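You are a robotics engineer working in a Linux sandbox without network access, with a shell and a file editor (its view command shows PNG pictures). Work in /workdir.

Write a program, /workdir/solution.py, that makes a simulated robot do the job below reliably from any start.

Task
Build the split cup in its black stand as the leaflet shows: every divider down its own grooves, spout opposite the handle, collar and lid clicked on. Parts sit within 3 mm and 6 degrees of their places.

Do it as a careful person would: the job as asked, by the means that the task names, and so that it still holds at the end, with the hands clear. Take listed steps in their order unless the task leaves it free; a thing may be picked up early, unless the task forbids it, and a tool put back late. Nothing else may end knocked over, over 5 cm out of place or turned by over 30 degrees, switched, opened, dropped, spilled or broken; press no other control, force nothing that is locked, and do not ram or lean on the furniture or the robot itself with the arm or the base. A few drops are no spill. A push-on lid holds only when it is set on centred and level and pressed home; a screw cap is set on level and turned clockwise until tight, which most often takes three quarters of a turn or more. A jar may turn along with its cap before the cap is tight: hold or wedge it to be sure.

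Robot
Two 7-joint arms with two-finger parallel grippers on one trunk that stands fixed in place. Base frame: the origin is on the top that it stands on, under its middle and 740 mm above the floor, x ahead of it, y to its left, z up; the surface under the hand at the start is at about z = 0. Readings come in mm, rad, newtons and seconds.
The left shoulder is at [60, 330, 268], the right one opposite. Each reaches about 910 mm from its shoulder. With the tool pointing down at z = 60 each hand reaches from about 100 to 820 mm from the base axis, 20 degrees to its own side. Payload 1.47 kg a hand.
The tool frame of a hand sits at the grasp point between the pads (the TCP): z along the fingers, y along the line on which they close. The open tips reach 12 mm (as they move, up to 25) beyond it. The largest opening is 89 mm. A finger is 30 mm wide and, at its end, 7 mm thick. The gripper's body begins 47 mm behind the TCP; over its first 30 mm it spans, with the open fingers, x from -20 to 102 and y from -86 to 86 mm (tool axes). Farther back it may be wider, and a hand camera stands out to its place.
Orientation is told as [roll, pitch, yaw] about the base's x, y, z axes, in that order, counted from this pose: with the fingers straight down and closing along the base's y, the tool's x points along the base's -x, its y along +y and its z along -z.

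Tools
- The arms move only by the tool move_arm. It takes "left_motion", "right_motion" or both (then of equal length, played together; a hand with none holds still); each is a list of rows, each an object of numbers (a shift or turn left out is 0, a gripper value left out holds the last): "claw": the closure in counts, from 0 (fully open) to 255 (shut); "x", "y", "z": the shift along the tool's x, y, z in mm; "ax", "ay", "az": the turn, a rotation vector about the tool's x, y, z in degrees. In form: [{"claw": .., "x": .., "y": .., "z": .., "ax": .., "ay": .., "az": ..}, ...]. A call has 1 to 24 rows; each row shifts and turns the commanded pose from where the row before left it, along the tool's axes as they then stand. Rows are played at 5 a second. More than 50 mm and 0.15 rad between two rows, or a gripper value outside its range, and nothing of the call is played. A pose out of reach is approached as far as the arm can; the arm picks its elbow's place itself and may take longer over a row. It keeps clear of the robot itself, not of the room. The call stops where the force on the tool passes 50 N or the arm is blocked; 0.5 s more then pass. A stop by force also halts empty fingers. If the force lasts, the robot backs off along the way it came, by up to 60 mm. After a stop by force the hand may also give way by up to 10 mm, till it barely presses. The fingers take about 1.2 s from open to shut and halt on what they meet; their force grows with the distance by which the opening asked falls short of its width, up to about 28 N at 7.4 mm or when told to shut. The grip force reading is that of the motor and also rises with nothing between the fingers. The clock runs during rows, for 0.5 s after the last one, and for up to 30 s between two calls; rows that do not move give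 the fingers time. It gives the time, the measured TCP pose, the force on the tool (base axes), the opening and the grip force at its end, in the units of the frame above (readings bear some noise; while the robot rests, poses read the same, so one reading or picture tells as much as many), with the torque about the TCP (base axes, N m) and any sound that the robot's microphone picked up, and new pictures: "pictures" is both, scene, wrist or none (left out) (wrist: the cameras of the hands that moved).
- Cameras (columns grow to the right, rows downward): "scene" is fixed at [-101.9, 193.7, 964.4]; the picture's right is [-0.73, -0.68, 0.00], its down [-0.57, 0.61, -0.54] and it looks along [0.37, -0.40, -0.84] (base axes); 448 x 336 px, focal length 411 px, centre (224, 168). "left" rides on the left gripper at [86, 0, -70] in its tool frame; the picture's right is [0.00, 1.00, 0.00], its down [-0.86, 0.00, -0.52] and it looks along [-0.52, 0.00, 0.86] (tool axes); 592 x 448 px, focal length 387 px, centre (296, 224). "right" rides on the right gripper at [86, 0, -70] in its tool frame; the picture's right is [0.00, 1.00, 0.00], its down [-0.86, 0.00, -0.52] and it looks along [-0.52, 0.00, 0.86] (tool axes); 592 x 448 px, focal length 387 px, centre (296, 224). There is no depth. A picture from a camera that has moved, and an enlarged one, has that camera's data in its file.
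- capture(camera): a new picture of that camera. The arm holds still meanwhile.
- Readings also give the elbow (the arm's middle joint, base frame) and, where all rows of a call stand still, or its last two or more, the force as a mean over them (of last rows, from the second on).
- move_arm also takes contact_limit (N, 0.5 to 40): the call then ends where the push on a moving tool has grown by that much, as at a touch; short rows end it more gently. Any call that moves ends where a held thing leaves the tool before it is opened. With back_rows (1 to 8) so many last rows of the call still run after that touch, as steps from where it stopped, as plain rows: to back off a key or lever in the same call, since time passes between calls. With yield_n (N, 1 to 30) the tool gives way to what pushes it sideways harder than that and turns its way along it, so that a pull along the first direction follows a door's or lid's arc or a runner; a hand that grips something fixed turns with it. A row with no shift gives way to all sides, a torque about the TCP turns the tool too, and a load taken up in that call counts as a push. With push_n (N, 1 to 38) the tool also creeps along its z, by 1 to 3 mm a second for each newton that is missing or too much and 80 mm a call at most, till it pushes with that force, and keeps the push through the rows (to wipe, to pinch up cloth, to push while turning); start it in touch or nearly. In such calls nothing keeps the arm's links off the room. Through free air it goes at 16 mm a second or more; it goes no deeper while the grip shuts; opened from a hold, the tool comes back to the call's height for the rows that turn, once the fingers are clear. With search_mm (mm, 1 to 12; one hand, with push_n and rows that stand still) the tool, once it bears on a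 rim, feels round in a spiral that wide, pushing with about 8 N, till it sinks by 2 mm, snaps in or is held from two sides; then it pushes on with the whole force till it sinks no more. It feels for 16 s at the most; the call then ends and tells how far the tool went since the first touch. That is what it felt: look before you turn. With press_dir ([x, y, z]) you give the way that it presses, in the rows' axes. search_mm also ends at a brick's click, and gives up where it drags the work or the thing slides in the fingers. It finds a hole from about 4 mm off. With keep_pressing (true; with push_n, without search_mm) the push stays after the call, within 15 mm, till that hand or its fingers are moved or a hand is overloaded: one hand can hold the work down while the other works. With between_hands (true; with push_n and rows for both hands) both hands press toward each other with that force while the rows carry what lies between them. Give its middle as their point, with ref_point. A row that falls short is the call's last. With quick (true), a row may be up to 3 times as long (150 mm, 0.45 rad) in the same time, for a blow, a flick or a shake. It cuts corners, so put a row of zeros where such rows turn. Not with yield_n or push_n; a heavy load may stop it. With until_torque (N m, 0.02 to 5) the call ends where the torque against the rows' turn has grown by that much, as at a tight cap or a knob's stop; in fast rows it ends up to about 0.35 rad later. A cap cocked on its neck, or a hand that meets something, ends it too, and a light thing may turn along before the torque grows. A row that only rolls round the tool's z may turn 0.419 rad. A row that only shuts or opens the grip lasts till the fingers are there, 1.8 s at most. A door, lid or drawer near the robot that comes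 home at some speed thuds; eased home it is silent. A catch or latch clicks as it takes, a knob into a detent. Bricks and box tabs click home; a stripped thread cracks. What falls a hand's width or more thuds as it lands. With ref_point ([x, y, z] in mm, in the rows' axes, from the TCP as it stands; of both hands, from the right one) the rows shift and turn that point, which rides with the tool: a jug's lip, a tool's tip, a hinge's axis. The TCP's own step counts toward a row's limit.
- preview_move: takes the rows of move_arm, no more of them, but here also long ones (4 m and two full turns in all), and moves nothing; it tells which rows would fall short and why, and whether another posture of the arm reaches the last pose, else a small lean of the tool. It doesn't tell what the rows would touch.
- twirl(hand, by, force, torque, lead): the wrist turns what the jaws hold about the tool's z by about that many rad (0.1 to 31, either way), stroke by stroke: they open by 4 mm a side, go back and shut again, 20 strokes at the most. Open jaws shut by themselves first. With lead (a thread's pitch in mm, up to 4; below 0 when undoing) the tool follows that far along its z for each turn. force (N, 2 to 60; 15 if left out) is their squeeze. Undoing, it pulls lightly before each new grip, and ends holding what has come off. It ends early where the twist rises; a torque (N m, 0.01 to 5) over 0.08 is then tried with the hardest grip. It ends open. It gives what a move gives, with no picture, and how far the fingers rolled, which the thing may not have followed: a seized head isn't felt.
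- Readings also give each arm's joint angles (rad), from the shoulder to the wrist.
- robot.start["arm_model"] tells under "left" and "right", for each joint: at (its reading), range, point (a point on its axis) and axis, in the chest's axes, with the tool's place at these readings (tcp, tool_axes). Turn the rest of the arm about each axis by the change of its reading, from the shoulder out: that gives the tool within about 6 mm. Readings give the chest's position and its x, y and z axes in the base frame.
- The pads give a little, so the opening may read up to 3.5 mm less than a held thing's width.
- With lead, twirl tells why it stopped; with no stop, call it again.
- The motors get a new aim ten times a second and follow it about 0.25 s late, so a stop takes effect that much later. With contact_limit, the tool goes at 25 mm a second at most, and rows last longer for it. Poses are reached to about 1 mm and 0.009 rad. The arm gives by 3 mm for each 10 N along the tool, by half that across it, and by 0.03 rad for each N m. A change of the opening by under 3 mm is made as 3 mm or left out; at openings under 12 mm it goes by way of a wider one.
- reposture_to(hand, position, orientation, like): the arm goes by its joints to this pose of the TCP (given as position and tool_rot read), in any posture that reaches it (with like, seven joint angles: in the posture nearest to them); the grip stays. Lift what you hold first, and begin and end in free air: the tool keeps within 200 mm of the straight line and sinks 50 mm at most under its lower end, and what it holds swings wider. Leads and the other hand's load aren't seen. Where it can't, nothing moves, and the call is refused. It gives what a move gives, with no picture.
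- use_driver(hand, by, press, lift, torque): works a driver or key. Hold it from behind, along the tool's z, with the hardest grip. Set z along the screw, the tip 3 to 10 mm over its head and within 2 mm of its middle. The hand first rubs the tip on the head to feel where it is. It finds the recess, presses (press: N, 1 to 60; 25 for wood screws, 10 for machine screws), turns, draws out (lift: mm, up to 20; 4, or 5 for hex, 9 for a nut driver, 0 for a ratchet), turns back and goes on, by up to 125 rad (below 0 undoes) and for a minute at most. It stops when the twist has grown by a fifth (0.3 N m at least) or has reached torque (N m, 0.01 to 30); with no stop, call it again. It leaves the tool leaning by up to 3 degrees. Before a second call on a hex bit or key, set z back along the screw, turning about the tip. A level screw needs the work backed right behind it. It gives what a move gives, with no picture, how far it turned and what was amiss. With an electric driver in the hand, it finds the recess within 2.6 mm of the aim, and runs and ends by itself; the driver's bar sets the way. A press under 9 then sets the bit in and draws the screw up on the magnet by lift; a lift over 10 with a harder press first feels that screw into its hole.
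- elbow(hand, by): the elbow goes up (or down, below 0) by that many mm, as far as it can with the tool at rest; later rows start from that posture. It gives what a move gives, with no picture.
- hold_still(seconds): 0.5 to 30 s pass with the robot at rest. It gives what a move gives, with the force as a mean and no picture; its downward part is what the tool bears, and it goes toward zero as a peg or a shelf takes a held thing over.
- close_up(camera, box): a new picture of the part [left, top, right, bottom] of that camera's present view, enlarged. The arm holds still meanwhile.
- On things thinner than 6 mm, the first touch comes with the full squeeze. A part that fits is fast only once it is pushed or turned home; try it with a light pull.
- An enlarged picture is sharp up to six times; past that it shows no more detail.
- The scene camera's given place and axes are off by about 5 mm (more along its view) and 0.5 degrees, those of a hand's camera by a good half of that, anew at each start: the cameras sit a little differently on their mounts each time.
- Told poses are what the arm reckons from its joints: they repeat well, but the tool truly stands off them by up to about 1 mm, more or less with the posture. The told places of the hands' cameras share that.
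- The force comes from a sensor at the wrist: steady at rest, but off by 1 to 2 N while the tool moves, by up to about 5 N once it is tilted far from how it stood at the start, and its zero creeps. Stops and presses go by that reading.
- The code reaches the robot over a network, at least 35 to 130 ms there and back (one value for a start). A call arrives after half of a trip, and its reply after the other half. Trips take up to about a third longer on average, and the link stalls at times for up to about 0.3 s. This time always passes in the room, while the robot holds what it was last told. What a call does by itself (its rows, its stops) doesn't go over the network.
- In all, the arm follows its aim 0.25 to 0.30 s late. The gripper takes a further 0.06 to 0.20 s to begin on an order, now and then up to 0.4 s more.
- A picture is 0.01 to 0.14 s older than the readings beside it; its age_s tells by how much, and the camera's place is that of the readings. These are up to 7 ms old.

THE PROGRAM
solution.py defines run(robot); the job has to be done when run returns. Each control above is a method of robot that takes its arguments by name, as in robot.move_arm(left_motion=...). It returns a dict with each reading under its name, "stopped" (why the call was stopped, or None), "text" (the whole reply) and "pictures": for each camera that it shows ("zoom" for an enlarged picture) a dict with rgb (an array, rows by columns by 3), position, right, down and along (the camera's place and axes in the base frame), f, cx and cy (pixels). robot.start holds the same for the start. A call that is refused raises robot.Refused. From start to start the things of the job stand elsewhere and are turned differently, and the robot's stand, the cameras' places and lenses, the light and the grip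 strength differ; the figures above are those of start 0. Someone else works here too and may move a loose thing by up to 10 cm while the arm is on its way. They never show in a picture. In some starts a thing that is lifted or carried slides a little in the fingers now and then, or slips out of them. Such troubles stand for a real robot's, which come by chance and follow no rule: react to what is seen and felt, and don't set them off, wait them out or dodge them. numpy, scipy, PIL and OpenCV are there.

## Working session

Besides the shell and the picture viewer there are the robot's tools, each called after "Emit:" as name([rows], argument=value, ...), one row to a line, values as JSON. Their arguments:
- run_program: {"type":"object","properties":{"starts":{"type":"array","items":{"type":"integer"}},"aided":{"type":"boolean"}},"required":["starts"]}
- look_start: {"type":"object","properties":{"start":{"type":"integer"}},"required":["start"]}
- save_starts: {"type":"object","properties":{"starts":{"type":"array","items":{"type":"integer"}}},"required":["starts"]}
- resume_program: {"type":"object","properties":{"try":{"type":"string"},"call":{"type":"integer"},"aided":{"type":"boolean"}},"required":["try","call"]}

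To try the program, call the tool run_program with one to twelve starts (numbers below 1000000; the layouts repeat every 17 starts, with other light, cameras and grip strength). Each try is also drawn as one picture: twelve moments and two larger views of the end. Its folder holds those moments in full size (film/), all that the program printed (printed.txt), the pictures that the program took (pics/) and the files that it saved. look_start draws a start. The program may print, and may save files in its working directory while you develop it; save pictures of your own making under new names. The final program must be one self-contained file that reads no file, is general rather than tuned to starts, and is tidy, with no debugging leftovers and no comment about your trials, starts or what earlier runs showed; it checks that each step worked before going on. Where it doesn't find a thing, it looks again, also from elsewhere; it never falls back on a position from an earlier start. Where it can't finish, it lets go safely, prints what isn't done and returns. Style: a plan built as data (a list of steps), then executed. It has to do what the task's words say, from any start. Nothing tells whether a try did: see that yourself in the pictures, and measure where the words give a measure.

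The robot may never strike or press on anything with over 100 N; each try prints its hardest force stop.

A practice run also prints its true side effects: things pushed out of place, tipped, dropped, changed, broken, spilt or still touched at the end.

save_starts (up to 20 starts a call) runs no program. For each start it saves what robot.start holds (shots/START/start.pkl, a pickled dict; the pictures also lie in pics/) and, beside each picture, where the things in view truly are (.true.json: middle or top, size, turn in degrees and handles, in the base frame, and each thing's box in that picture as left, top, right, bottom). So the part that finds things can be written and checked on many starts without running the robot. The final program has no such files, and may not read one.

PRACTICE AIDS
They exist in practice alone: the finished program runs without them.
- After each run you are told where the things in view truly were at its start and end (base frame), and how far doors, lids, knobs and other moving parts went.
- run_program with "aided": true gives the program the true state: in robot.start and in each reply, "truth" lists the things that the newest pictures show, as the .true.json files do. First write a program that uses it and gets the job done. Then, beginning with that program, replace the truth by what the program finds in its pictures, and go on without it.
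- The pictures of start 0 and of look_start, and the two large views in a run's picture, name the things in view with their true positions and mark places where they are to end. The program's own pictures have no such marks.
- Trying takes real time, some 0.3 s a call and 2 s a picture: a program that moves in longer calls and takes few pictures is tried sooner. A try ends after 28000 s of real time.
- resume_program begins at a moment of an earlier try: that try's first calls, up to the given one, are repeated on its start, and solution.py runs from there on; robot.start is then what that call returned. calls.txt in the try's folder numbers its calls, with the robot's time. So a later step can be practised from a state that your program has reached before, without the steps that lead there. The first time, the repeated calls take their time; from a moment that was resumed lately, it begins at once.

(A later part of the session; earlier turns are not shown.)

```bash
cd /workdir && cat src/k_build.py
```

```text
# ---------------------------------------------------------------- the plan

@dataclass(eq=False)
class Step:
    """One part goes straight down into its seat in another."""
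    kind: Kind
    base: Kind
    seat: np.ndarray            # its pose in the base's frame
    entry: float                # how high over the seat it first meets the base
    play: float                 # how far off it may be there
    press: np.ndarray           # where on the part the fingertips push it home
    spread: float = 0           # how far open the fingers are then
    clicks: bool = False
    nose: tuple = (0, 0, 0)     # the point of the part that has to hit
    span: float = 150           # how much the cameras show around that point


PLAN = [
    Step(CUP, STAND, shift(z=12), entry=10, play=1.5, press=shift(z=80), spread=FULL_OPENING, span=190),
    *(Step(kind, CUP, shift(y=(k - 2.5) * GROOVE_PITCH, z=4), entry=76, play=1.0, press=shift(z=75) @ turn(Z, 70))
      for k, kind in enumerate((ORANGE, YELLOW, PINK, PINK, YELLOW, ORANGE))),
    Step(HANDLE, CUP, shift(x=73.5, z=18), entry=46, play=0.45, press=shift(x=-6, z=50) @ turn(Z, 90),
         nose=(-21.5, 0, 0), span=80),
    Step(COLLAR, CUP, shift(z=73), entry=7, play=0.7, press=shift(z=29), spread=FULL_OPENING, clicks=True),
    Step(COMB, COLLAR, shift(x=-73.1, z=9.8), entry=19.2, play=0.45, press=shift(z=34), span=70),
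    Step(LID, COLLAR, shift(z=23), entry=6, play=0.7, press=shift(z=32), clicks=True),
]


# ---------------------------------------------------------------- carrying out one step

class Job:
    """The work on one step. Whatever goes wrong, the next attempt goes on from how things stand then."""
    ATTEMPTS = 12

    def __init__(self, cell, step):
        self.cell, self.step = cell, step
        self.base = self.part = None
        self.tried = Counter()          # how often each arm has gone for each grasp
        self.source = None              # where the part was picked up
        self.arm = self.seat = None     # the hand that has brought the part over a seat, and that seat

    def run(self):
        for count in range(self.ATTEMPTS):
            self.cell.variety = min(count, 4)
            try:
                if count % 4 == 3 and self.seat is not None:
                    self.put_back()
                return self.attempt()
            except self.cell.mishaps as mishap:
                reason = str(mishap)
        with contextlib.suppress(*self.cell.mishaps):
            self.put_back()
        raise Trouble(reason)

    def attempt(self):
        cell, step = self.cell, self.step
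        self.base = cell.built_part(step.base)
        if self.seat is not None and not self.holder and self.look_again():
            return
        if not self.holder:
            self.part = cell.loose_part(step.kind)
            self.fetch()
        while not self.leads_to_seat(arm := self.holder, arm.grip, 0):
            passing = self.choose_passing(arm, arm.grip, 1) or self.choose_passing(arm, arm.grip, 2)
            if not passing:
                self.put_back()
                raise Trouble(f'the {step.kind.name} cannot be built in the way it was held')
            cell.hand_over(arm, *passing)
        self.insert()
        if not self.settle():
            raise Trouble(f'the {step.kind.name} is not in its seat')

    @property
    def holder(self):
        return next((arm for arm in self.cell.arms if arm.load), None)

    @property
    def target(self):
        return self.base.pose @ self.seat

    @property
    def mouth(self):
        return carry(self.target, self.step.nose) + self.step.entry * Z

    @property
    def miss(self):
        """How far the part's nose is from its seat, in the base's axes."""
        return carry(inverse(self.base.pose) @ self.part.pose - self.seat, self.step.nose)

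    def put_back(self):
        if self.holder:
            self.cell.put_down(self.holder, self.source)
            self.seat = None

    # Choosing

    def room_for(self, arm, poses, opening, skip=()):
        """The clearance of an empty hand at some poses, the other arm being parked; negative if it can't get there."""
        postures, reached = arm.chain.solve(poses)
        return min(self.cell.clearance(Stance(arm, joints, opening), arm.other.parked, [self.part, *skip])
                   for joints in postures) if reached.all() else -100

    def release_height(self, tool, grasp):
        """How high over its pose at the seat a hand has room to open, or None if the part wouldn't be in by then."""
        return next((height for height in range(0, int(np.clip(self.step.entry - 12, 1, 33)), 2)
                     if all(gap_between(hand_at(shift(z=height) @ tool, opening), part) > 2
                            for opening in (grasp.width, grasp.release) for part in self.cell.built)), None)

    def choose_seat(self, arm, grasp):
        """Of the seats that are all alike, the handiest for a grasp; or None."""
        step, base = self.step, self.base
        period = min(step.kind.period, step.base.period)
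        yaws = range(0, 360, period) if period else np.arange(0, 360, 30) - heading(base.pose[:3, 0])
        seats = [step.seat @ turn(Z, yaw) for yaw in yaws]
        tools = base.pose @ seats @ grasp.pose
        costs = np.abs(arm.chain.solve(tools)[0][:, 6])
        if step.kind is CUP:
            costs = [abs(pose[1, 0]) - 0.1 * pose[0, 0] for pose in base.pose @ seats]
        for k in np.argsort(costs):
            release = self.release_height(tools[k], grasp)
            if release is not None:
                poses = [shift(z=height) @ tools[k] for height in (release, step.entry + 20)]
                if self.room_for(arm, poses, grasp.release, self.cell.built) > 5:
                    return seats[k]
        return None

    def choose_passing(self, giver, grip, passes):
        """The grasp and the meeting place for the first of so many hand-overs that lead to a seat; or None."""
        for grasp in sorted(GRASPS[self.step.kind], key=lambda grasp: grasp.cost):
            if can_pass(grip, grasp) and self.leads_to_seat(giver.other, grasp, passes - 1):
                meeting = self.cell.meeting(giver, self.part, grip, grasp)
                if meeting is not None:
                    return grasp, meeting
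        return None

    def leads_to_seat(self, arm, grasp, passes):
        return (self.choose_passing(arm, grasp, passes) if passes else self.choose_seat(arm, grasp)) is not None

    def choose_grasp(self):
        cell, part, choices = self.cell, self.part, []
        for arm, grasp in itertools.product(cell.arms, GRASPS[part.kind]):
            pose = part.pose @ grasp.pose
            if pose[2, 2] < -0.3:
                gap = self.room_for(arm, [pose @ shift(z=-back) for back in (3, STANDOFF)], grasp.opening)
                if gap > 1:
                    cost = (grasp.cost + angle_between(pose[:3, 2], -Z) + 0.1 * arm.strain(pose[:3, 3])
                            + 5 * abs(arm.chain.solve(pose)[0][0, 6]) + 8 * max(0, 12 - gap) + 30 * self.tried[arm, grasp])
                    choices.append((cost, arm, grasp))
        choices.sort(key=lambda choice: choice[0])
        for most, passes in itertools.product((2, self.ATTEMPTS), (0, 1, 2)):
            for _, arm, grasp in choices:
                if self.tried[arm, grasp] < most and self.leads_to_seat(arm, grasp, passes):
                    return arm, grasp
        part.lost = True
        raise Trouble(f'no hand can get at the {part.kind.name}')

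    # Seeing

    def watch(self):
        """Brings the second camera to look at the seat from the side."""
        arm, cell = self.arm, self.cell
        lowered = arm.chain.converge((shift(z=-self.miss[2]) @ arm.aim)[None], arm.joints[None])[0][0]
        bearings = heading(arm.aim[:3, 0]) + np.outer((70, 90, 50, 110, 130, 150), SIDES).ravel()
        cell.take_view(arm.other, shift(*self.mouth), 300, bearings, (35, 45, 27),
                       [self.part, *cell.built], [Stance(arm, lowered, arm.opening)])

    def measure(self):
        """Looks with both hands at how the part and its base stand to each other; tells whether the part was seen."""
        cell, step, part, base = self.cell, self.step, self.part, self.base
        views = [cell.look(self.arm, self.mouth + 8 * Z, max(step.span, 130), [part, base]),
                 cell.look(self.arm.other, self.mouth + 8 * Z, step.span, [part, base], ARM_SLACK)]
        if self.holder:
            guesses = slid_poses(part.kind, part.pose, self.arm.pose[:3, 1], views)
        else:
            guesses = [shift(z=height) @ self.target for height in np.arange(0, step.entry, 2.5)]
        seen, seen_base = fit_pair(part, base, views, guesses)
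        if seen_base.score < 0.5:
            base.lost = True
            raise Trouble(f'the {base.kind.name} is not where it was')
        cell.put(base, seen_base.pose)
        if seen.score > SURE:
            part.pose, part.lost = seen.pose, False
        return seen.score > SURE

    def measure_held(self):
        if not self.measure():
            raise Trouble(f'the {self.step.kind.name} cannot be made out in the fingers')
        self.arm.note_grip()

    def stands_in_seat(self):
        """Whether the part that has been let go is seen to stand straight over its seat, deep enough to be pushed."""
        step, part = self.step, self.part
        part.pose, part.lost = self.target, True
        if not self.measure():
            return False
        off = difference(self.target, part.pose)
        return norm(off[:2]) < 2.5 and norm(off[3:5]) < 4 and (abs(off[5]) < 4 or not step.kind.period * step.base.period)

    def look_again(self):
        """Sees from new places whether the part has got into its seat after all."""
        self.cell.park(self.arm.other)
        self.part.pose = self.target
        self.cell.take_view(self.arm, shift(*self.mouth), 230, heading(self.arm.aim[:3, 0]) + np.array([25, -25, 60, -60]),
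                            skip=self.cell.parts)
        self.watch()
        if self.settle():
            return True
        self.seat = None
        return False

    # Acting

    def fetch(self):
        arm, grasp = self.choose_grasp()
        self.tried[arm, grasp] += 1
        self.cell.park(arm.other)
        self.cell.pick(arm, self.part, grasp)
        if self.source is None:
            self.source = self.part.middle
        arm.move(shift(z=35) @ arm.aim, pace=8)

    def tool_at(self, miss):
        return self.base.pose @ shift(*miss) @ self.seat @ self.arm.grip.pose

    def align(self, trim):
        """Brings the part just over its entry. The arm doesn't follow tiny steps, so it comes anew for each try."""
        for _ in range(5):
            hover = self.tool_at(trim + Z * (self.step.entry + 2))
            for way in ((3, 3, 8), (0, 0, 4), (0, 0, 0)):
                self.arm.move(shift(*way) @ hover)
            if norm(self.miss[:2]) < 0.7 * self.step.play:
                break
            trim = trim - self.miss * [0.6, 0.6, 0]
        return trim

    def lower(self, release):
        """Feels whether the part enters, then lowers it; tells whether it went down."""
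        arm, free = self.arm, self.arm.force[2]
        arm.move(shift(z=self.step.entry - 3 - self.miss[2]) @ arm.aim, pace=1.5)
        if arm.force[2] - free < 1.2:
            arm.move(shift(z=(release or -1) - self.miss[2]) @ arm.aim, pace=2, contact_limit=5)
            if self.miss[2] < (release + self.step.entry) / 2 + 1:
                return True
        arm.move(shift(z=self.step.entry + 6 - self.miss[2]) @ arm.aim, pace=8)
        return False

    def insert(self):
        arm = self.arm = self.holder
        seat = self.choose_seat(arm, arm.grip)
        self.cell.park(arm.other)
        self.cell.travel(arm, shift(z=self.step.entry + 20) @ self.base.pose @ seat @ arm.grip.pose)
        self.seat, arm.clicked, trim = seat, False, np.zeros(3)
        self.watch()
        self.measure_held()
        for _ in range(10):
            trim = self.align(trim)
            self.measure_held()
            release = self.release_height(self.tool_at(0 * Z), arm.grip)
            if release is None:
                break
            if norm(self.miss[:2]) < self.step.play and self.lower(release):
                return arm.let_go(retreat=35)
        raise Trouble(f'the {self.step.kind.name} does not go in')

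    def push_home(self):
        """Pushes on the part with the fingertips; one that has to click, harder and harder until it does."""
        arm, step = self.arm, self.step
        tools = [self.part.pose @ step.press @ shift(z=tip_reach(step.spread)) @ turn(Z, yaw) @ DOWN for yaw in (0, 180)]
        tool = tools[np.argmin(np.abs(arm.chain.solve(tools)[0][:, 6]))]
        if not self.cell.route(arm, shift(z=25) @ tool):
            self.cell.park(arm.other)
        self.cell.travel(arm, shift(z=25) @ tool)
        arm.set_opening(step.spread)
        arm.move(shift(z=-3 - self.miss[2]) @ tool, pace=2, contact_limit=4 if step.clicks else 12)
        for force in (15, 22, 30, 38, 38):
            if step.clicks and not arm.clicked:
                arm.play([{}] * 8, push_n=force)
        arm.move(shift(z=45) @ arm.aim)
        arm.aim = arm.pose
        if arm.other.is_at(arm.other.park_pose):
            self.watch()

    def settle(self):
        """Checks that the part sits home, and pushes it there if it only stands too high."""
        for pushes in range(3):
            if not self.stands_in_seat():
                break
            if self.miss[2] < 2 and (self.arm.clicked or not self.step.clicks) or self.miss[2] < 0.5 and pushes == 2:
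                self.part.base = self.base
                return True
            if pushes < 2:
                self.push_home()
        return False


def run(robot):
    cell = Handler(robot)
    cell.survey()
    for done, step in enumerate(PLAN):
        try:
            Job(cell, step).run()
        except Trouble as trouble:
            print(f'Not built in, because {trouble}:', ', '.join(step.kind.name for step in PLAN[done:]))
            break
    for arm in 2 * cell.arms:
        with contextlib.suppress(*cell.mishaps):
            cell.park(arm)
```

```bash
cd /workdir && cat src/j_handle.py src/i_scout.py src/f_grasp.py
```

```text
# ---------------------------------------------------------------- picking up, handing over and putting down

STANDOFF, RETREAT = 50, 90
VIEW_SLACK = (0.5, 0.5, 0.5, 0.15, 0.15, 0.15)  # of a camera against itself in another place
ARM_SLACK = (2, 2, 2, 0.5, 0.5, 0.5)            # of one arm's camera against the other's


def can_pass(first, second):
    """Whether a hand can take a part by the second grasp while the other one holds it by the first, then leaves."""
    ways = itertools.product(((first, first.width, second, second.opening), (second, second.width, first, first.release)),
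                             (0, 15, 30, STANDOFF))
    return all(gap_between(hand_at(holding.pose, width), hand_at(moving.pose @ shift(z=-back), opening)) > 2
               for (holding, width, moving, opening), back in ways)


class Handler(Scout):
    """Knows how to get a part into a hand."""

    def sight(self, arm, part, views):
        """Adds the hand's view to the earlier ones and brings the part's pose up to date with them."""
        kind, known, giver = part.kind, part.pose, arm.other
        for view in views:
            view.slack = VIEW_SLACK
        views.append(self.look(arm, part.middle, 2 * kind.radius + 30, [part]))
        body = polish(kind, refine(kind, known, views), views)
        if giver.load is part:
            body = best_fit(kind, body, slid_poses(kind, known, giver.pose[:3, 1], views), views)
        if min(body.score, body.scores[-1]) < SURE:
            part.lost = giver.load is not part
            raise Trouble(f'the {kind.name} is not where it was')
        part.pose = body.pose
        if giver.load is part:
            giver.note_grip()
        if norm(difference(known, part.pose)[:5]) > 15 or kind.period and norm(difference(known, part.pose)) > 15:
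            raise Trouble(f'the {kind.name} lies otherwise than it seemed')

    def pick(self, arm, part, grasp):
        """Looks at a part from two places and closes the fingers on it."""
        spot = frame((part.pose @ grasp.pose @ turn(X, 180))[:3, :3], part.middle)
        self.take_view(arm, spot, 260, (55, -55, 35, -35, 80, -80, 110, -110, 140, -140), skip=[part])
        views = []
        self.sight(arm, part, views)
        arm.set_opening(grasp.opening)
        self.travel(arm, part.pose @ grasp.pose @ shift(z=-STANDOFF))
        self.sight(arm, part, views)
        goal = part.pose @ grasp.pose
        growth = tip_reach(grasp.width) - tip_reach(grasp.opening)
        if all(arm.move(goal @ shift(z=-back), contact_limit=5) for back in (32, 4 * grasp.shallow)):
            if grasp.shallow:
                arm.move(goal @ shift(z=growth + 5), pace=1.5, contact_limit=3)
                arm.move(arm.aim @ shift(z=-growth - 0.3))
            arm.set_opening(0)
            if max(1.5, grasp.width - 4) < arm.opening < grasp.width + 3:
                arm.load, arm.grip = part, Grasp(inverse(part.pose) @ arm.pose, arm.opening)
                arm.grip.pose = arm.grip.pose @ offset(difference(arm.grip.pose, grasp.pose) * [0, 1, 0, 1, 0, 1])
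                return
            arm.set_opening(grasp.opening)
        arm.move(goal @ shift(z=-STANDOFF))
        raise Trouble(f'the fingers missed the {part.kind.name}')

    def meeting(self, giver, part, first, second):
        """A pose of a part in which both hands can hold it by these grasps, and can back away from it; or None."""
        taker = giver.other
        level = lean((second.pose - first.pose)[:3, 2] * giver.outward, Y) @ shift(*-part.kind.middle)
        ways = itertools.product((200, 290), (0, -30, 30), (0, -25, 25), range(0, 360, 30))
        poses = np.array([shift(400, 0, height) @ turn(Z, yaw) @ turn(X, tip) @ turn(Y, roll) @ level
                          for height, yaw, tip, roll in ways])
        holds = itertools.product((0, RETREAT + 20), ((giver, first), (taker, second)))
        postures, reached = zip(*(arm.chain.solve(poses @ grasp.pose @ shift(z=-back)) for back, (arm, grasp) in holds))
        costs = poses[:, 2, 3] / 90 + sum((joints - EASY_POSTURE) ** 2 @ [0, 0, 2, 1, 1, 0.3, 0.3] for joints in postures)
        for k in sorted(np.flatnonzero(np.all(reached, axis=0)), key=costs.item):
            pair = Stance(giver, postures[0][k], first.width, part, first), Stance(taker, postures[1][k], second.opening)
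            if all(self.clearance(one, other, [part, other.bodies[0]]) > 30 for one, other in (pair, pair[::-1])):
                return poses[k]
        return None

    def hand_over(self, giver, grasp, meeting):
        part, taker = giver.load, giver.other
        self.park(taker)
        self.travel(giver, meeting @ giver.grip.pose)
        self.pick(taker, part, grasp)
        giver.let_go(retreat=RETREAT)
        self.park(giver)

    def put_down(self, arm, place):
        """Lowers what a hand holds over a place until it touches, and lets go."""
        part = arm.load
        lowest = skin_of(*arm.stance().bodies)[:, 2].min()
        self.park(arm.other)
        self.travel(arm, shift(*(place - part.middle)[:2], 45 - lowest) @ arm.aim)
        arm.move(shift(z=-48) @ arm.aim, pace=2, contact_limit=3)
        arm.let_go(retreat=STANDOFF)
        part.lost = True
# ---------------------------------------------------------------- finding the parts on the table

def oblique_bearings(pose, usual):
    """Bearings near a usual one from which a part in this pose is seen neither from its face nor from its edge."""
    return sorted(range(0, 360, 20), key=lambda bearing: abs((bearing - heading(pose[:3, 0])) % 90 - 45)
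                  + 0.2 * abs((bearing - usual + 180) % 360 - 180))


class Scout(Cell):
    """Knows how to find things."""

    def overview(self, bearings=(45, 0, -45), radius=360):
        """Wide pictures of the whole table, each with its arm and where the gripper stood."""
        shots = []
        for arm, bearing in itertools.product(self.free_arms, bearings):
            eye = arm.aloft(bearing, radius, 560) @ turn(Z, bearing * arm.outward / 2) @ turn(Y, 25)
            with contextlib.suppress(*self.mishaps):
                self.park(arm.other)
                self.travel(arm, eye @ shift(*-arm.mount[:3, 3]))
                arm.set_opening(FULL_OPENING)
                shots.append((arm, arm.gripper, arm.picture()))
        return shots

    def views_of(self, shots):
        return [View(picture, gripper.pose @ arm.mount, [gripper, self.leaflet]) for arm, gripper, picture in shots]

    def survey(self):
        """Finds how the cameras sit on the hands, then the leaflet and the parts."""
        shots = self.overview()
        for arm, own in itertools.groupby(shots, key=lambda shot: shot[0]):
            mount, score = camera_mount([picture for _, _, picture in own], arm.mount, FULL_OPENING)
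            if score > SURE:
                arm.mount = mount
        leaflet = find_leaflet(self.views_of(shots))
        if leaflet is not None:
            self.leaflet = Body(easel_shape(), leaflet)
        views = self.views_of(shots)
        for kind in KINDS:
            for pose in itertools.islice(self.discover(kind, views), kind.count):
                self.parts.append(Part(kind, pose))

    def handiest(self, place):
        """The free arm that suits a place best; the other one makes way."""
        arm = min(self.free_arms, key=lambda arm: arm.strain(place) + self.dice.uniform(0, 100 * self.variety))
        self.park(arm.other)
        return arm

    def taken(self, kind, place, reach):
        """Whether a known part of this colour is at a place."""
        return any(part.kind.colour == kind.colour and not part.lost
                   and norm(place - part.middle) < reach * part.kind.radius for part in self.parts)

    def discover(self, kind, views, fallen=False):
        """Goes to look at what seems to be of this kind in wide views, and yields the poses that prove right."""
        rests = kind.rests + [ON_CUP @ rest for rest in kind.rests if fallen]
        seen = sorted((item for view in views for item in sightings(view, kind, rests)), key=lambda item: -item[0])
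        tried = []
        for rating, pose in seen:
            place = carry(pose, kind.middle)
            if rating < 0.2 or len(tried) > 4:
                return
            afloat = fallen and place[2] > ON_CUP[2, 3] and all(norm(place - part.middle) > 90 for part in self.built)
            if not afloat and not self.taken(kind, place, 0.6) and all(norm(place - other) > 30 for other in tried):
                tried.append(place)
                with contextlib.suppress(*self.mishaps):
                    body = self.inspect(kind, pose, fallen)
                    if body.score > SURE and not self.taken(kind, carry(body.pose, kind.middle), 0.2):
                        if kind.in_holder(body.pose):
                            self.holders.append(Body(kind.holder, body.pose))
                        yield body.pose

    def inspect(self, kind, pose, fallen):
        place = carry(pose, kind.middle)
        arm = self.handiest(place)
        self.take_view(arm, shift(*place), 300, oblique_bearings(pose, heading(place - arm.foot)))
        return recognise(self.look(arm, place, 2 * kind.radius + 50), kind, place, fallen)

    def searches(self, place):
        """Ever wider views: of a place, if one is given, then of the whole table, then of that from elsewhere."""
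        for turned in () if place is None else (0, 150):
            with contextlib.suppress(*self.mishaps):
                arm = self.handiest(place)
                bearings = heading(place - arm.foot) + turned + np.array([0, 40, -40, 80, -80])
                self.take_view(arm, shift(*place[:2]), 450, bearings, (78, 62), self.parts)
                yield [self.look(arm)]
        yield self.views_of(self.overview())
        yield self.views_of(self.overview((70, 20, -25, -70), 300))

    def locate(self, kind, place=None, fallen=False):
        for views in self.searches(place):
            for pose in self.discover(kind, views, fallen):
                return pose
        raise Trouble(f'the {kind.name} cannot be found')

    def loose_part(self, kind):
        """A part of this kind that is not built in yet; it is looked for if its place isn't known."""
        part = next((part for part in self.parts if part.kind is kind and not part.base), None)
        if part is None:
            part = Part(kind, self.locate(kind))
            self.parts.append(part)
        elif part.lost:
            self.put(part, self.locate(kind, part.middle, fallen=kind is not STAND))
        return part

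    def built_part(self, kind):
        """The stand or a part that is built into it. If they have been moved, they are looked for as a whole."""
        if len(self.built) > 1 and any(part.lost for part in self.built):
            stand = next(part for part in self.built if part.kind is STAND)
            shape, sketch = Shape(3), Shape(4)
            for part in self.built:
                shape.join(part.kind.shape, inverse(stand.pose) @ part.pose)
                sketch.join(part.kind.sketch, inverse(stand.pose) @ part.pose)
                part.lost = True
            whole = Kind('stand', 'any', shape, UPRIGHT, 360, CUP.lookalikes, sketch=sketch)
            self.put(stand, self.locate(whole, stand.middle))
        self.loose_part(STAND)
        return next(part for part in self.built if part.kind is kind)
# ---------------------------------------------------------------- ways to hold the parts

FULL_OPENING = 88.8
SWINGS = (0, -20, 20, -35, 35)


@dataclass(eq=False)
class Grasp:
    pose: np.ndarray        # of the tool in the part's frame
    width: float
    cost: float = 0
    shallow: bool = False   # the part is so thin that the fingertips have to feel for what it lies on

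    @property
    def opening(self):
        return min(self.width + (10 if self.shallow else 20), FULL_OPENING)

    @property
    def release(self):
        return min(self.width + 12, FULL_OPENING)


def pinches(point, approach, closing, depth, width, swings=SWINGS, cost=0):
    """Grasps in which the fingertips pass a point on the part's edge by some depth, the camera on either side."""
    grasps = []
    for swing, flip in itertools.product(swings, SIDES):
        axes = np.c_[np.cross(flip * closing, approach), flip * closing, approach]
        reach = (depth - 14 * abs(math.sin(math.radians(swing)))) / math.cos(math.radians(swing))
        pose = frame(axes, point) @ turn(Y, swing) @ shift(z=reach - tip_reach(width))
        grasps.append(Grasp(pose, width, cost + abs(swing), depth < 4))
    return grasps


def wall_pinches(radius, height, angles, depth, width, approach=-Z):
    return [grasp for angle in angles
            for grasp in pinches(spoke(angle) * radius + Z * height, approach, spoke(angle), depth, width)]


def side_pinches(radius, height, depth, width):
    """Grasps of a round part by its top and bottom."""
    return [grasp for angle in range(0, 360, 30)
            for grasp in pinches(spoke(angle) * radius + Z * height, -spoke(angle), Z, depth, width)]


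def plate_grasps(face, half, height, depth):
    """By the faces at one of the edges or, for a plate that lies flat, from edge to edge."""
    along, low = np.cross(face, Z), Z * max(2, height - 45)
    grasps = pinches(Z * height, -Z, face, depth, 3) + pinches(0 * Z, Z, face, depth, 3)
    for side in SIDES:
        grasps += pinches(Z * height + side * 0.4 * half * along, -Z, face, depth, 3, cost=30)
        grasps += pinches(low + side * half * along, -side * along, face, depth, 3)
        if 2 * half < FULL_OPENING - 6:
            grasps += pinches(low + 1.5 * side * face, -side * face, along, 2, 2 * half, SWINGS[:3], 20)
        for end in SIDES:
            point = Z * height / 2 + end * (half - 14) * along + 1.5 * side * face
            grasps += pinches(point, -side * face, Z, 2, height, SWINGS[:3], 30)
    return grasps


def handle_grasps():
    grasps = pinches((6, 0, 50), -Z, Y, 20, 14) + pinches((6, 0, 0), Z, Y, 20, 14)
    grasps += pinches((23, 0, 34), -X, Y, 16, 14, cost=30) + pinches((-23, 0, 10), X, Y, 22, 14)
    grasps += pinches((23, 0, 10), -X, Y, 18, 14, cost=40) + pinches((0, 0, 50), -Z, X, 11, 46)
    for side in SIDES:
        grasps += pinches((0, 7 * side, 9), -side * Y, X, 11, 46)
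        grasps += pinches((-14, 7 * side, 25), -side * Y, Z, 11, 50)
    return grasps


GRASPS = {
    CUP: wall_pinches(46, 80, [90], 24, 6) + wall_pinches(47.5, 80, [-90], 24, 9) + side_pinches(49, 40, 18, 80),
    HANDLE: handle_grasps(),
    COLLAR: wall_pinches(48.6, 29, range(-90, 91, 45), 16, 7.3) + wall_pinches(47.6, 0, range(-45, 91, 45), 16, 9.5, Z),
    COMB: plate_grasps(X, 15.4, 34, 11.5),
    LID: wall_pinches(0, 32, range(0, 180, 30), 18, 22) + side_pinches(52.4, 4.7, 20, 9.4),
    **{kind: plate_grasps(Y, kind.shape.edges[:, 0].max(), 75, 13) for kind in DIVIDERS},
}
```

```bash
cd /workdir && cat src/g_arm.py src/h_cell.py
```

```text
# ---------------------------------------------------------------- one arm

DOWN = turn(Y, 180)
EASY_POSTURE = np.array([0, -0.2, 0, 2.2, 0, 1.14, 0])


class Trouble(Exception):
    """Something did not go as planned."""


class Chain:
    """An arm's joints, worked out for many postures at once. Joint angles are in rad."""

    def __init__(self, model, chest):
        self.rest = np.array(model['at'])
        self.low, self.high = np.array(model['range']).T + [[0.06], [-0.06]]
        self.pivots = carry(chest, model['point'])
        self.axes = unit(np.array(model['axis']) @ chest[:3, :3].T)
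        self.tool = chest @ frame(Rotation.from_matrix(np.transpose(model['tool_axes'])).as_matrix(), model['tcp'])

    def forward(self, joints):
        """The tool's poses, and a point on each joint's axis with that axis."""
        moved = np.tile(np.eye(4), (len(joints), 1, 1))
        turned, shifted = moved[:, :3, :3], moved[:, :3, 3]
        pivots, axes = np.empty((2, len(joints), 7, 3))
        for k, (pivot, axis) in enumerate(zip(self.pivots, self.axes)):
            pivots[:, k], axes[:, k] = turned @ pivot + shifted, turned @ axis
            turned[:] = turned @ Rotation.from_rotvec(np.outer(joints[:, k] - self.rest[k], axis)).as_matrix()
            shifted[:] = pivots[:, k] - turned @ pivot
        return moved @ self.tool, pivots, axes

    def solve(self, poses):
        """Postures with the elbow up for the poses, and which of the poses they reach."""
        poses = np.reshape(poses, (-1, 4, 4))
        wrists = poses[:, :3, 3] - 247 * poses[:, :3, 2] - self.pivots[0]
        joints = np.tile(EASY_POSTURE, (len(poses), 1))
        joints[:, 0] = np.sign(self.axes[0, 2]) * np.arctan2(wrists[:, 1], wrists[:, 0])
        tools, _, axes = self.forward(joints)
        have, want = tools[:, :3, 1], poses[:, :3, 1]
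        joints[:, 6] = np.arctan2(dot(np.cross(have, want), axes[:, 6]), dot(have, want))
        return self.converge(poses, joints, 20)

    def converge(self, poses, joints, tidy_rounds=0):
        """Works from postures toward poses; during so many first rounds the elbow is drawn upright."""
        for count in range(26):
            tools, pivots, axes = self.forward(joints)
            twist = Rotation.from_matrix(poses[:, :3, :3] @ tools[:, :3, :3].swapaxes(1, 2)).as_rotvec()
            miss = np.c_[(poses - tools)[:, :3, 3] / 300, twist][..., None]
            rates = np.concatenate([np.cross(axes, tools[:, None, :3, 3] - pivots) / 300, axes], axis=2)
            effect = rates.swapaxes(1, 2)
            step = (-joints * [0, 0, 0.5, 0, 0.15, 0, 0] * (count < tidy_rounds))[..., None]
            step = (step + rates @ np.linalg.solve(effect @ rates + 1e-3 * np.eye(6), miss - effect @ step))[..., 0]
            joints = joints + step / np.maximum(1, 2 * np.abs(step).max(axis=1, keepdims=True))
            joints[:, :6] = np.clip(joints[:, :6], self.low[:6], self.high[:6])
        joints[:, 6] = (joints[:, 6] + math.pi) % math.tau - math.pi
        return joints, (norm(miss[..., 0]) < 2e-3) & (np.abs(joints[:, 6]) < self.high[6] - 0.1)


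class Stance:
    """An arm in a posture: balls that cover its links, and the bodies of its hand and of what that holds."""
    RADII = np.array([75] * 8 + [65, 70, 70, 60, 55, 55, 55, 60, 50, 45, 55])
    FOOT = 9    # so many of the balls make up the column and the upper arm

    def __init__(self, arm, joints, opening, load=None, grip=None):
        (self.tool,), (pivots,), (axes,) = arm.chain.forward(np.array([joints]))
        shoulder, elbow, wrist = pivots[[1, 3, 5]]
        upper, sides = np.linspace(shoulder, elbow, 4), np.array(SIDES)[:, None]
        self.balls = np.vstack([
            np.linspace(shoulder * [1, 1, 0], shoulder, 5)[:4], shoulder + 42 * sides * axes[1],
            upper[1] + 35 * sides * axes[1], upper[2], elbow + 35 * sides * axes[3],
            np.linspace(elbow, wrist, 6)[1:], carry(self.tool, np.outer((-235, -175, -130), Z))])
        self.load, self.bodies = load, [Body(hand_shape(round(opening)), self.tool)]
        if load:
            self.bodies.append(Body(load.shape, self.tool @ inverse(grip.pose)))


class Arm:
    """One arm with its gripper and camera. It knows what it holds (load), and how (grip)."""

    def __init__(self, robot, side):
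        start = robot.start
        self.robot, self.side, self.other = robot, side, None
        self.chain = Chain(start['arm_model'][side], frame(np.transpose(start['chest axes']), start['chest position']))
        self.foot = self.chain.pivots[0] * [1, 1, 0]
        self.outward = np.sign(self.foot[1])
        self.load = self.grip = None
        self.clicked = False
        self.read(start)
        self.aim = self.pose
        self.lens = View(start['pictures'][side], np.eye(4))
        self.mount = inverse(self.pose) @ told_pose(start['pictures'][side])
        self.park_pose = self.aloft(70, 410, 330)
        self.parked = Stance(self, self.chain.solve(self.park_pose)[0][0], FULL_OPENING)
        waypoints, reached = self.chain.solve([self.aloft(bearing, *place) for bearing in range(30, -91, -30)
                                               for place in ((280, 300), (400, 450), (600, 350))])
        self.waypoints = waypoints[reached]

    def aloft(self, bearing, radius, height):
        return shift(*self.foot) @ turn(Z, bearing * self.outward) @ shift(x=radius, z=height) @ HALF_TURN @ DOWN

    def read(self, reply):
        side = self.side
        self.pose = frame(Rotation.from_euler('xyz', reply[f'{side}_tool_rot']).as_matrix()) @ DOWN
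        self.pose[:3, 3] = reply[f'{side}_position']
        self.joints, self.force = np.array(reply[f'{side}_joint angles']), np.array(reply[f'{side}_force'])
        self.opening = reply[f'{side}_width']
        self.clicked |= any(sound in str(reply.get('heard')) for sound in ('snap', 'click'))
        if self.load:
            self.load.pose = self.pose @ inverse(self.grip.pose)
            self.load.lost = self.opening < 0.4 * self.grip.width

    def send(self, control, **arguments):
        """Makes a call that moves the arm, and tells whether it ran to its end."""
        reply = control(**arguments)
        self.read(reply)
        self.other.read(reply)
        return not reply['stopped'] and not any('out of reach' in name for name in reply)

    def mind_loads(self):
        for arm in (self, self.other):
            if arm.load and arm.load.lost:
                name, arm.load = arm.load.kind.name, None
                raise Trouble(f'the {name} slipped out of the fingers')

    def note_grip(self):
        """Takes the load's pose, as just seen, for how it is held."""
        self.grip.pose = inverse(self.load.pose) @ self.pose

    def stance(self, joints=None):
        return Stance(self, self.joints if joints is None else joints, self.opening, self.load, self.grip)

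    @property
    def gripper(self):
        """What the hand's own camera has before it."""
        return Body(hand_shape(round(self.opening), False), self.pose)

    def is_at(self, pose):
        return norm(difference(self.aim, pose)) < 1

    def strain(self, place):
        """How unhandy a place is for this arm: far off, or close to its column."""
        distance = norm((place - self.foot)[:2])
        return distance + 8 * max(0, 220 - distance)

    def play(self, rows, **options):
        return self.send(self.robot.move_arm, **{f'{self.side}_motion': rows}, **options)

    def move(self, goal, pace=30.0, **options):
        """Goes straight to a pose at so many mm a row; tells whether it got there."""
        start, way = self.aim, difference(self.aim, goal)
        count = int(np.clip(math.ceil(max(norm(way[:3]) / pace, norm(way[3:]) / 6)), 1, 24))
        poses = [start @ offset(way * k / count) for k in range(count + 1)]
        names = 'x', 'y', 'z', 'ax', 'ay', 'az'
        there = self.play([dict(zip(names, difference(a, b).tolist())) for a, b in zip(poses, poses[1:])], **options)
        gone = difference(start, self.pose)[:3] @ way[:3] / (way[:3] @ way[:3] + 1e-9)
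        self.aim = goal if there else start @ offset(way * np.clip(gone, 0, 1))
        if norm(difference(self.aim, self.pose)) > 6:
            self.aim = self.pose
        self.mind_loads()
        return there

    def jump(self, joints):
        """Goes to a posture, in swings of at most 1.1 rad; tells whether it got there."""
        postures = np.linspace(self.joints, joints, 2 + int(np.abs(joints - self.joints)[:6].max() / 1.1))[1:]
        for pose, posture in zip(self.chain.forward(postures)[0], postures):
            angles = Rotation.from_matrix((pose @ DOWN)[:3, :3]).as_euler('xyz')
            there = self.send(self.robot.reposture_to, hand=self.side, position=pose[:3, 3].tolist(),
                              orientation=angles.tolist(), like=posture.tolist())
            self.aim = pose if there else self.pose
            self.mind_loads()
            if not there:
                return False
        return True

    def set_opening(self, opening):
        self.play([{'claw': float(np.clip(255 * (1 - opening / FULL_OPENING), 0, 255))}])

    def let_go(self, retreat):
        self.load = None
        self.set_opening(self.grip.release)
        self.move(self.aim @ shift(z=-retreat))

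    def picture(self, point=None, span=None):
        """What the camera sees; with a point, enlarged so that it shows about span mm around it."""
        if point is None:
            return self.robot.capture(camera=self.side)['pictures'][self.side]
        local, size = carry(inverse(self.pose @ self.mount), point), self.lens.size
        half = size / 2 * np.clip(span * self.lens.focal / max(local[2], 1) / size[1], 1 / 6, 0.98)
        middle = np.clip(self.lens.project(local), half, size - half)
        box = np.r_[middle - half, middle + half].tolist()
        return self.robot.close_up(camera=self.side, box=box)['pictures']['zoom']
# ---------------------------------------------------------------- moving about among the things

JOINT_STEPS = np.array([0.08] * 6 + [0.25])
FLIGHT_HEIGHT = 115
EXITS = np.array([Z * rise for rise in (0, 55, 125, 205)]
                 + [Z * rise + 90 * spoke(way) for rise in (0, 125) for way in range(0, 360, 45)])
MAST = np.vstack([(0, 0, 30), (30, 0, 100), np.linspace((-20, 0, 120), (-220, 0, 520), 8)])
MAST_RADIUS = 60
ARM_MARGIN = 25     # what the robot itself keeps between its arms


@dataclass(eq=False)
class Part:
    kind: Kind
    pose: np.ndarray
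    base: 'Part' = None     # the part that it has been built into
    lost: bool = False      # the pose is only where it was seen last

    @property
    def shape(self):
        return self.kind.sketch

    @property
    def middle(self):
        return carry(self.pose, self.kind.middle)


def gaps_to(body, points):
    return body.shape.gaps(carry(inverse(body.pose), points))


def skin_of(*bodies):
    return np.vstack([carry(body.pose, body.shape.skin) for body in bodies])


def gap_between(first, second):
    gap = gaps_to(second, skin_of(first)).min()
    return gap if gap > 40 else min(gap, gaps_to(first, skin_of(second)).min())


def hand_at(pose, opening):
    return Body(hand_shape(round(opening)), pose)


class Cell:
    """The two arms and what is known of the things around them."""

    def __init__(self, robot):
        self.arms = left, right = Arm(robot, 'left'), Arm(robot, 'right')
        left.other, right.other = right, left
        self.mishaps = Trouble, robot.Refused
        self.parts, self.holders = [], []
        self.room = Body(room_shape(), np.eye(4))
        self.leaflet = Body(Shape(5000).box((520, 740), (-900, 900), (0, 270)), np.eye(4))
        self.dice, self.variety = np.random.default_rng(0), 0

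    @property
    def free_arms(self):
        return [arm for arm in self.arms if not arm.load]

    @property
    def built(self):
        return [part for part in self.parts if part.base or part.kind is STAND]

    def put(self, part, pose):
        """Notes a part's new pose; what it is built together with goes along."""
        moved = pose @ inverse(part.pose)
        for member in self.built if part in self.built else [part]:
            member.pose, member.lost = moved @ member.pose, False

    def clearance(self, stance, other, skip=()):
        """The least gap between an arm and the things, the other arm and its own column."""
        radii, foot = Stance.RADII, Stance.FOOT
        links, link_radii = stance.balls[foot:], radii[foot:]
        fixed = np.vstack([other.balls, MAST, stance.balls[:foot]])
        gaps = [cdist(other.balls, links) - radii[:, None] - link_radii - ARM_MARGIN,
                cdist(MAST, links) - MAST_RADIUS - link_radii,
                cdist(skin_of(*stance.bodies), fixed) - np.r_[radii, [MAST_RADIUS] * len(MAST), radii[:foot]]]
        parts = [part for part in self.parts if not part.lost and part is not stance.load]
        for thing in (self.room, self.leaflet, other.bodies[0], *self.holders, *parts):
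            if thing not in skip:
                gaps.append(gaps_to(thing, links) - link_radii)
                if gaps_to(thing, stance.tool[None, :3, 3])[0] < 180:
                    gaps += [gap_between(body, thing) for body in stance.bodies]
        return min(map(np.min, gaps))

    def can_swing(self, arm, start, end):
        other, count = arm.other.stance(), 2 + int(np.abs((end - start) / JOINT_STEPS).max())
        return all(self.clearance(arm.stance(joints), other) > 10 for joints in np.linspace(end, start, count))

    def exits(self, arm, pose, joints):
        """Poses in free air, with their postures, to which a hand can go straight from a pose."""
        stance, other = arm.stance(joints), arm.other.stance()
        tight = min(3, self.clearance(stance, other)) - 3
        lift = Z * max(0, FLIGHT_HEIGHT - skin_of(*stance.bodies)[:, 2].min())
        for way in EXITS + lift:
            poses = np.array([shift(*step) @ pose for step in np.linspace(way, 0, 1 + int(norm(way) / 15), False)])
            postures, reached = arm.chain.converge(poses, np.tile(joints, (len(poses), 1)))
            gaps = (self.clearance(arm.stance(posture), other) for posture in postures)
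            if reached.all() and next(gaps) > 12 and all(gap > tight for gap in gaps):
                yield poses[0], postures[0]

    def route(self, arm, goal):
        """A pose in free air near the hand, and the postures by which the arm swings from there to a goal; or None."""
        (final,), (reached,) = arm.chain.solve(goal)
        if not reached or self.clearance(arm.stance(final), arm.other.stance()) < 0:
            return None
        for count, vias in ((1, [[]]), (5, [[], *arm.waypoints[:, None]])):
            ends = (itertools.islice(self.exits(arm, *end), count) for end in ((arm.aim, arm.joints), (goal, final)))
            for via, (start, first), (_, last) in itertools.product(vias, *ends):
                if all(self.can_swing(arm, a, b) for a, b in zip([first, *via], [*via, last])):
                    return start, [*via, last]
        return None

    def travel(self, arm, goal, route=None):
        """Takes a hand up, across and down to a pose."""
        route = route or self.route(arm, goal)
        if route is None:
            raise Trouble(f'the {arm.side} arm finds no free way')
        start, postures = route
        if not ((arm.is_at(start) or arm.move(start)) and all(map(arm.jump, postures))
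                and (arm.is_at(goal) or arm.move(goal, contact_limit=8))):
            raise Trouble(f'the {arm.side} arm was stopped on its way')

    def park(self, arm):
        if not arm.is_at(arm.park_pose):
            route = self.route(arm, arm.park_pose)
            if route is None:
                self.travel(arm.other, arm.other.park_pose)
            self.travel(arm, arm.park_pose, route)

    def take_view(self, arm, spot, distance, bearings, elevations=(60, 48, 72), skip=(), avoid=()):
        """Brings a camera to look at the origin of the frame spot, if it can from the first of the directions."""
        ways = list(itertools.product(enumerate(bearings), enumerate(elevations), (0, -35, 35), (1, 1.25)))
        poses = [spot @ turn(Z, bearing) @ turn(Y, -90 - elevation) @ turn(Z, roll - 90)
                 @ shift(z=-distance * far) @ inverse(arm.mount) for (_, bearing), (_, elevation), roll, far in ways]
        postures, reached = arm.chain.solve(poses)
        costs = ([2 * k / len(bearings) + m + abs(roll) / 30 + 5 * far for (k, _), (m, _), roll, far in ways]
                 + 0.3 * norm(postures - arm.joints) + self.dice.uniform(0, self.variety, len(ways)))
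        others = arm.other.stance(), *avoid
        for k in sorted(np.flatnonzero(reached), key=costs.item):
            stance = Stance(arm, postures[k], FULL_OPENING)
            if (all(self.clearance(stance, other) > 15 for other in others)
                    and self.in_sight(spot[:3, 3], (stance.tool @ arm.mount)[:3, 3], (stance, others[0]), skip)
                    and (route := self.route(arm, poses[k]))):
                with contextlib.suppress(arm.robot.Refused):
                    self.travel(arm, poses[k], route)
                    if arm.opening < 80:
                        arm.set_opening(FULL_OPENING)
                    return
        raise Trouble(f'the {arm.side} camera cannot get a view')

    def in_sight(self, point, eye, stances, skip):
        line = np.linspace(point, eye, 30)
        parts = [part for part in self.parts if not part.lost and part not in skip and norm(part.middle - point) > 45]
        return (all((cdist(line, stance.balls) > Stance.RADII + 5).all() for stance in stances)
                and all(gaps_to(thing, line).min() > 2 for thing in (self.leaflet, *parts)))

    def look(self, arm, point=None, span=None, skip=(), slack=FIXED):
        """A view from where the hand stands; the parts to skip are those that will be fitted to it."""
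        near = [Body(part.shape, part.pose) for part in self.parts
                if point is not None and not part.lost and part not in skip and norm(part.middle - point) < 170]
        blockers = arm.gripper, hand_at(arm.other.pose, arm.other.opening), self.leaflet, *near
        return View(arm.picture(point, span), arm.pose @ arm.mount, blockers, slack)
```

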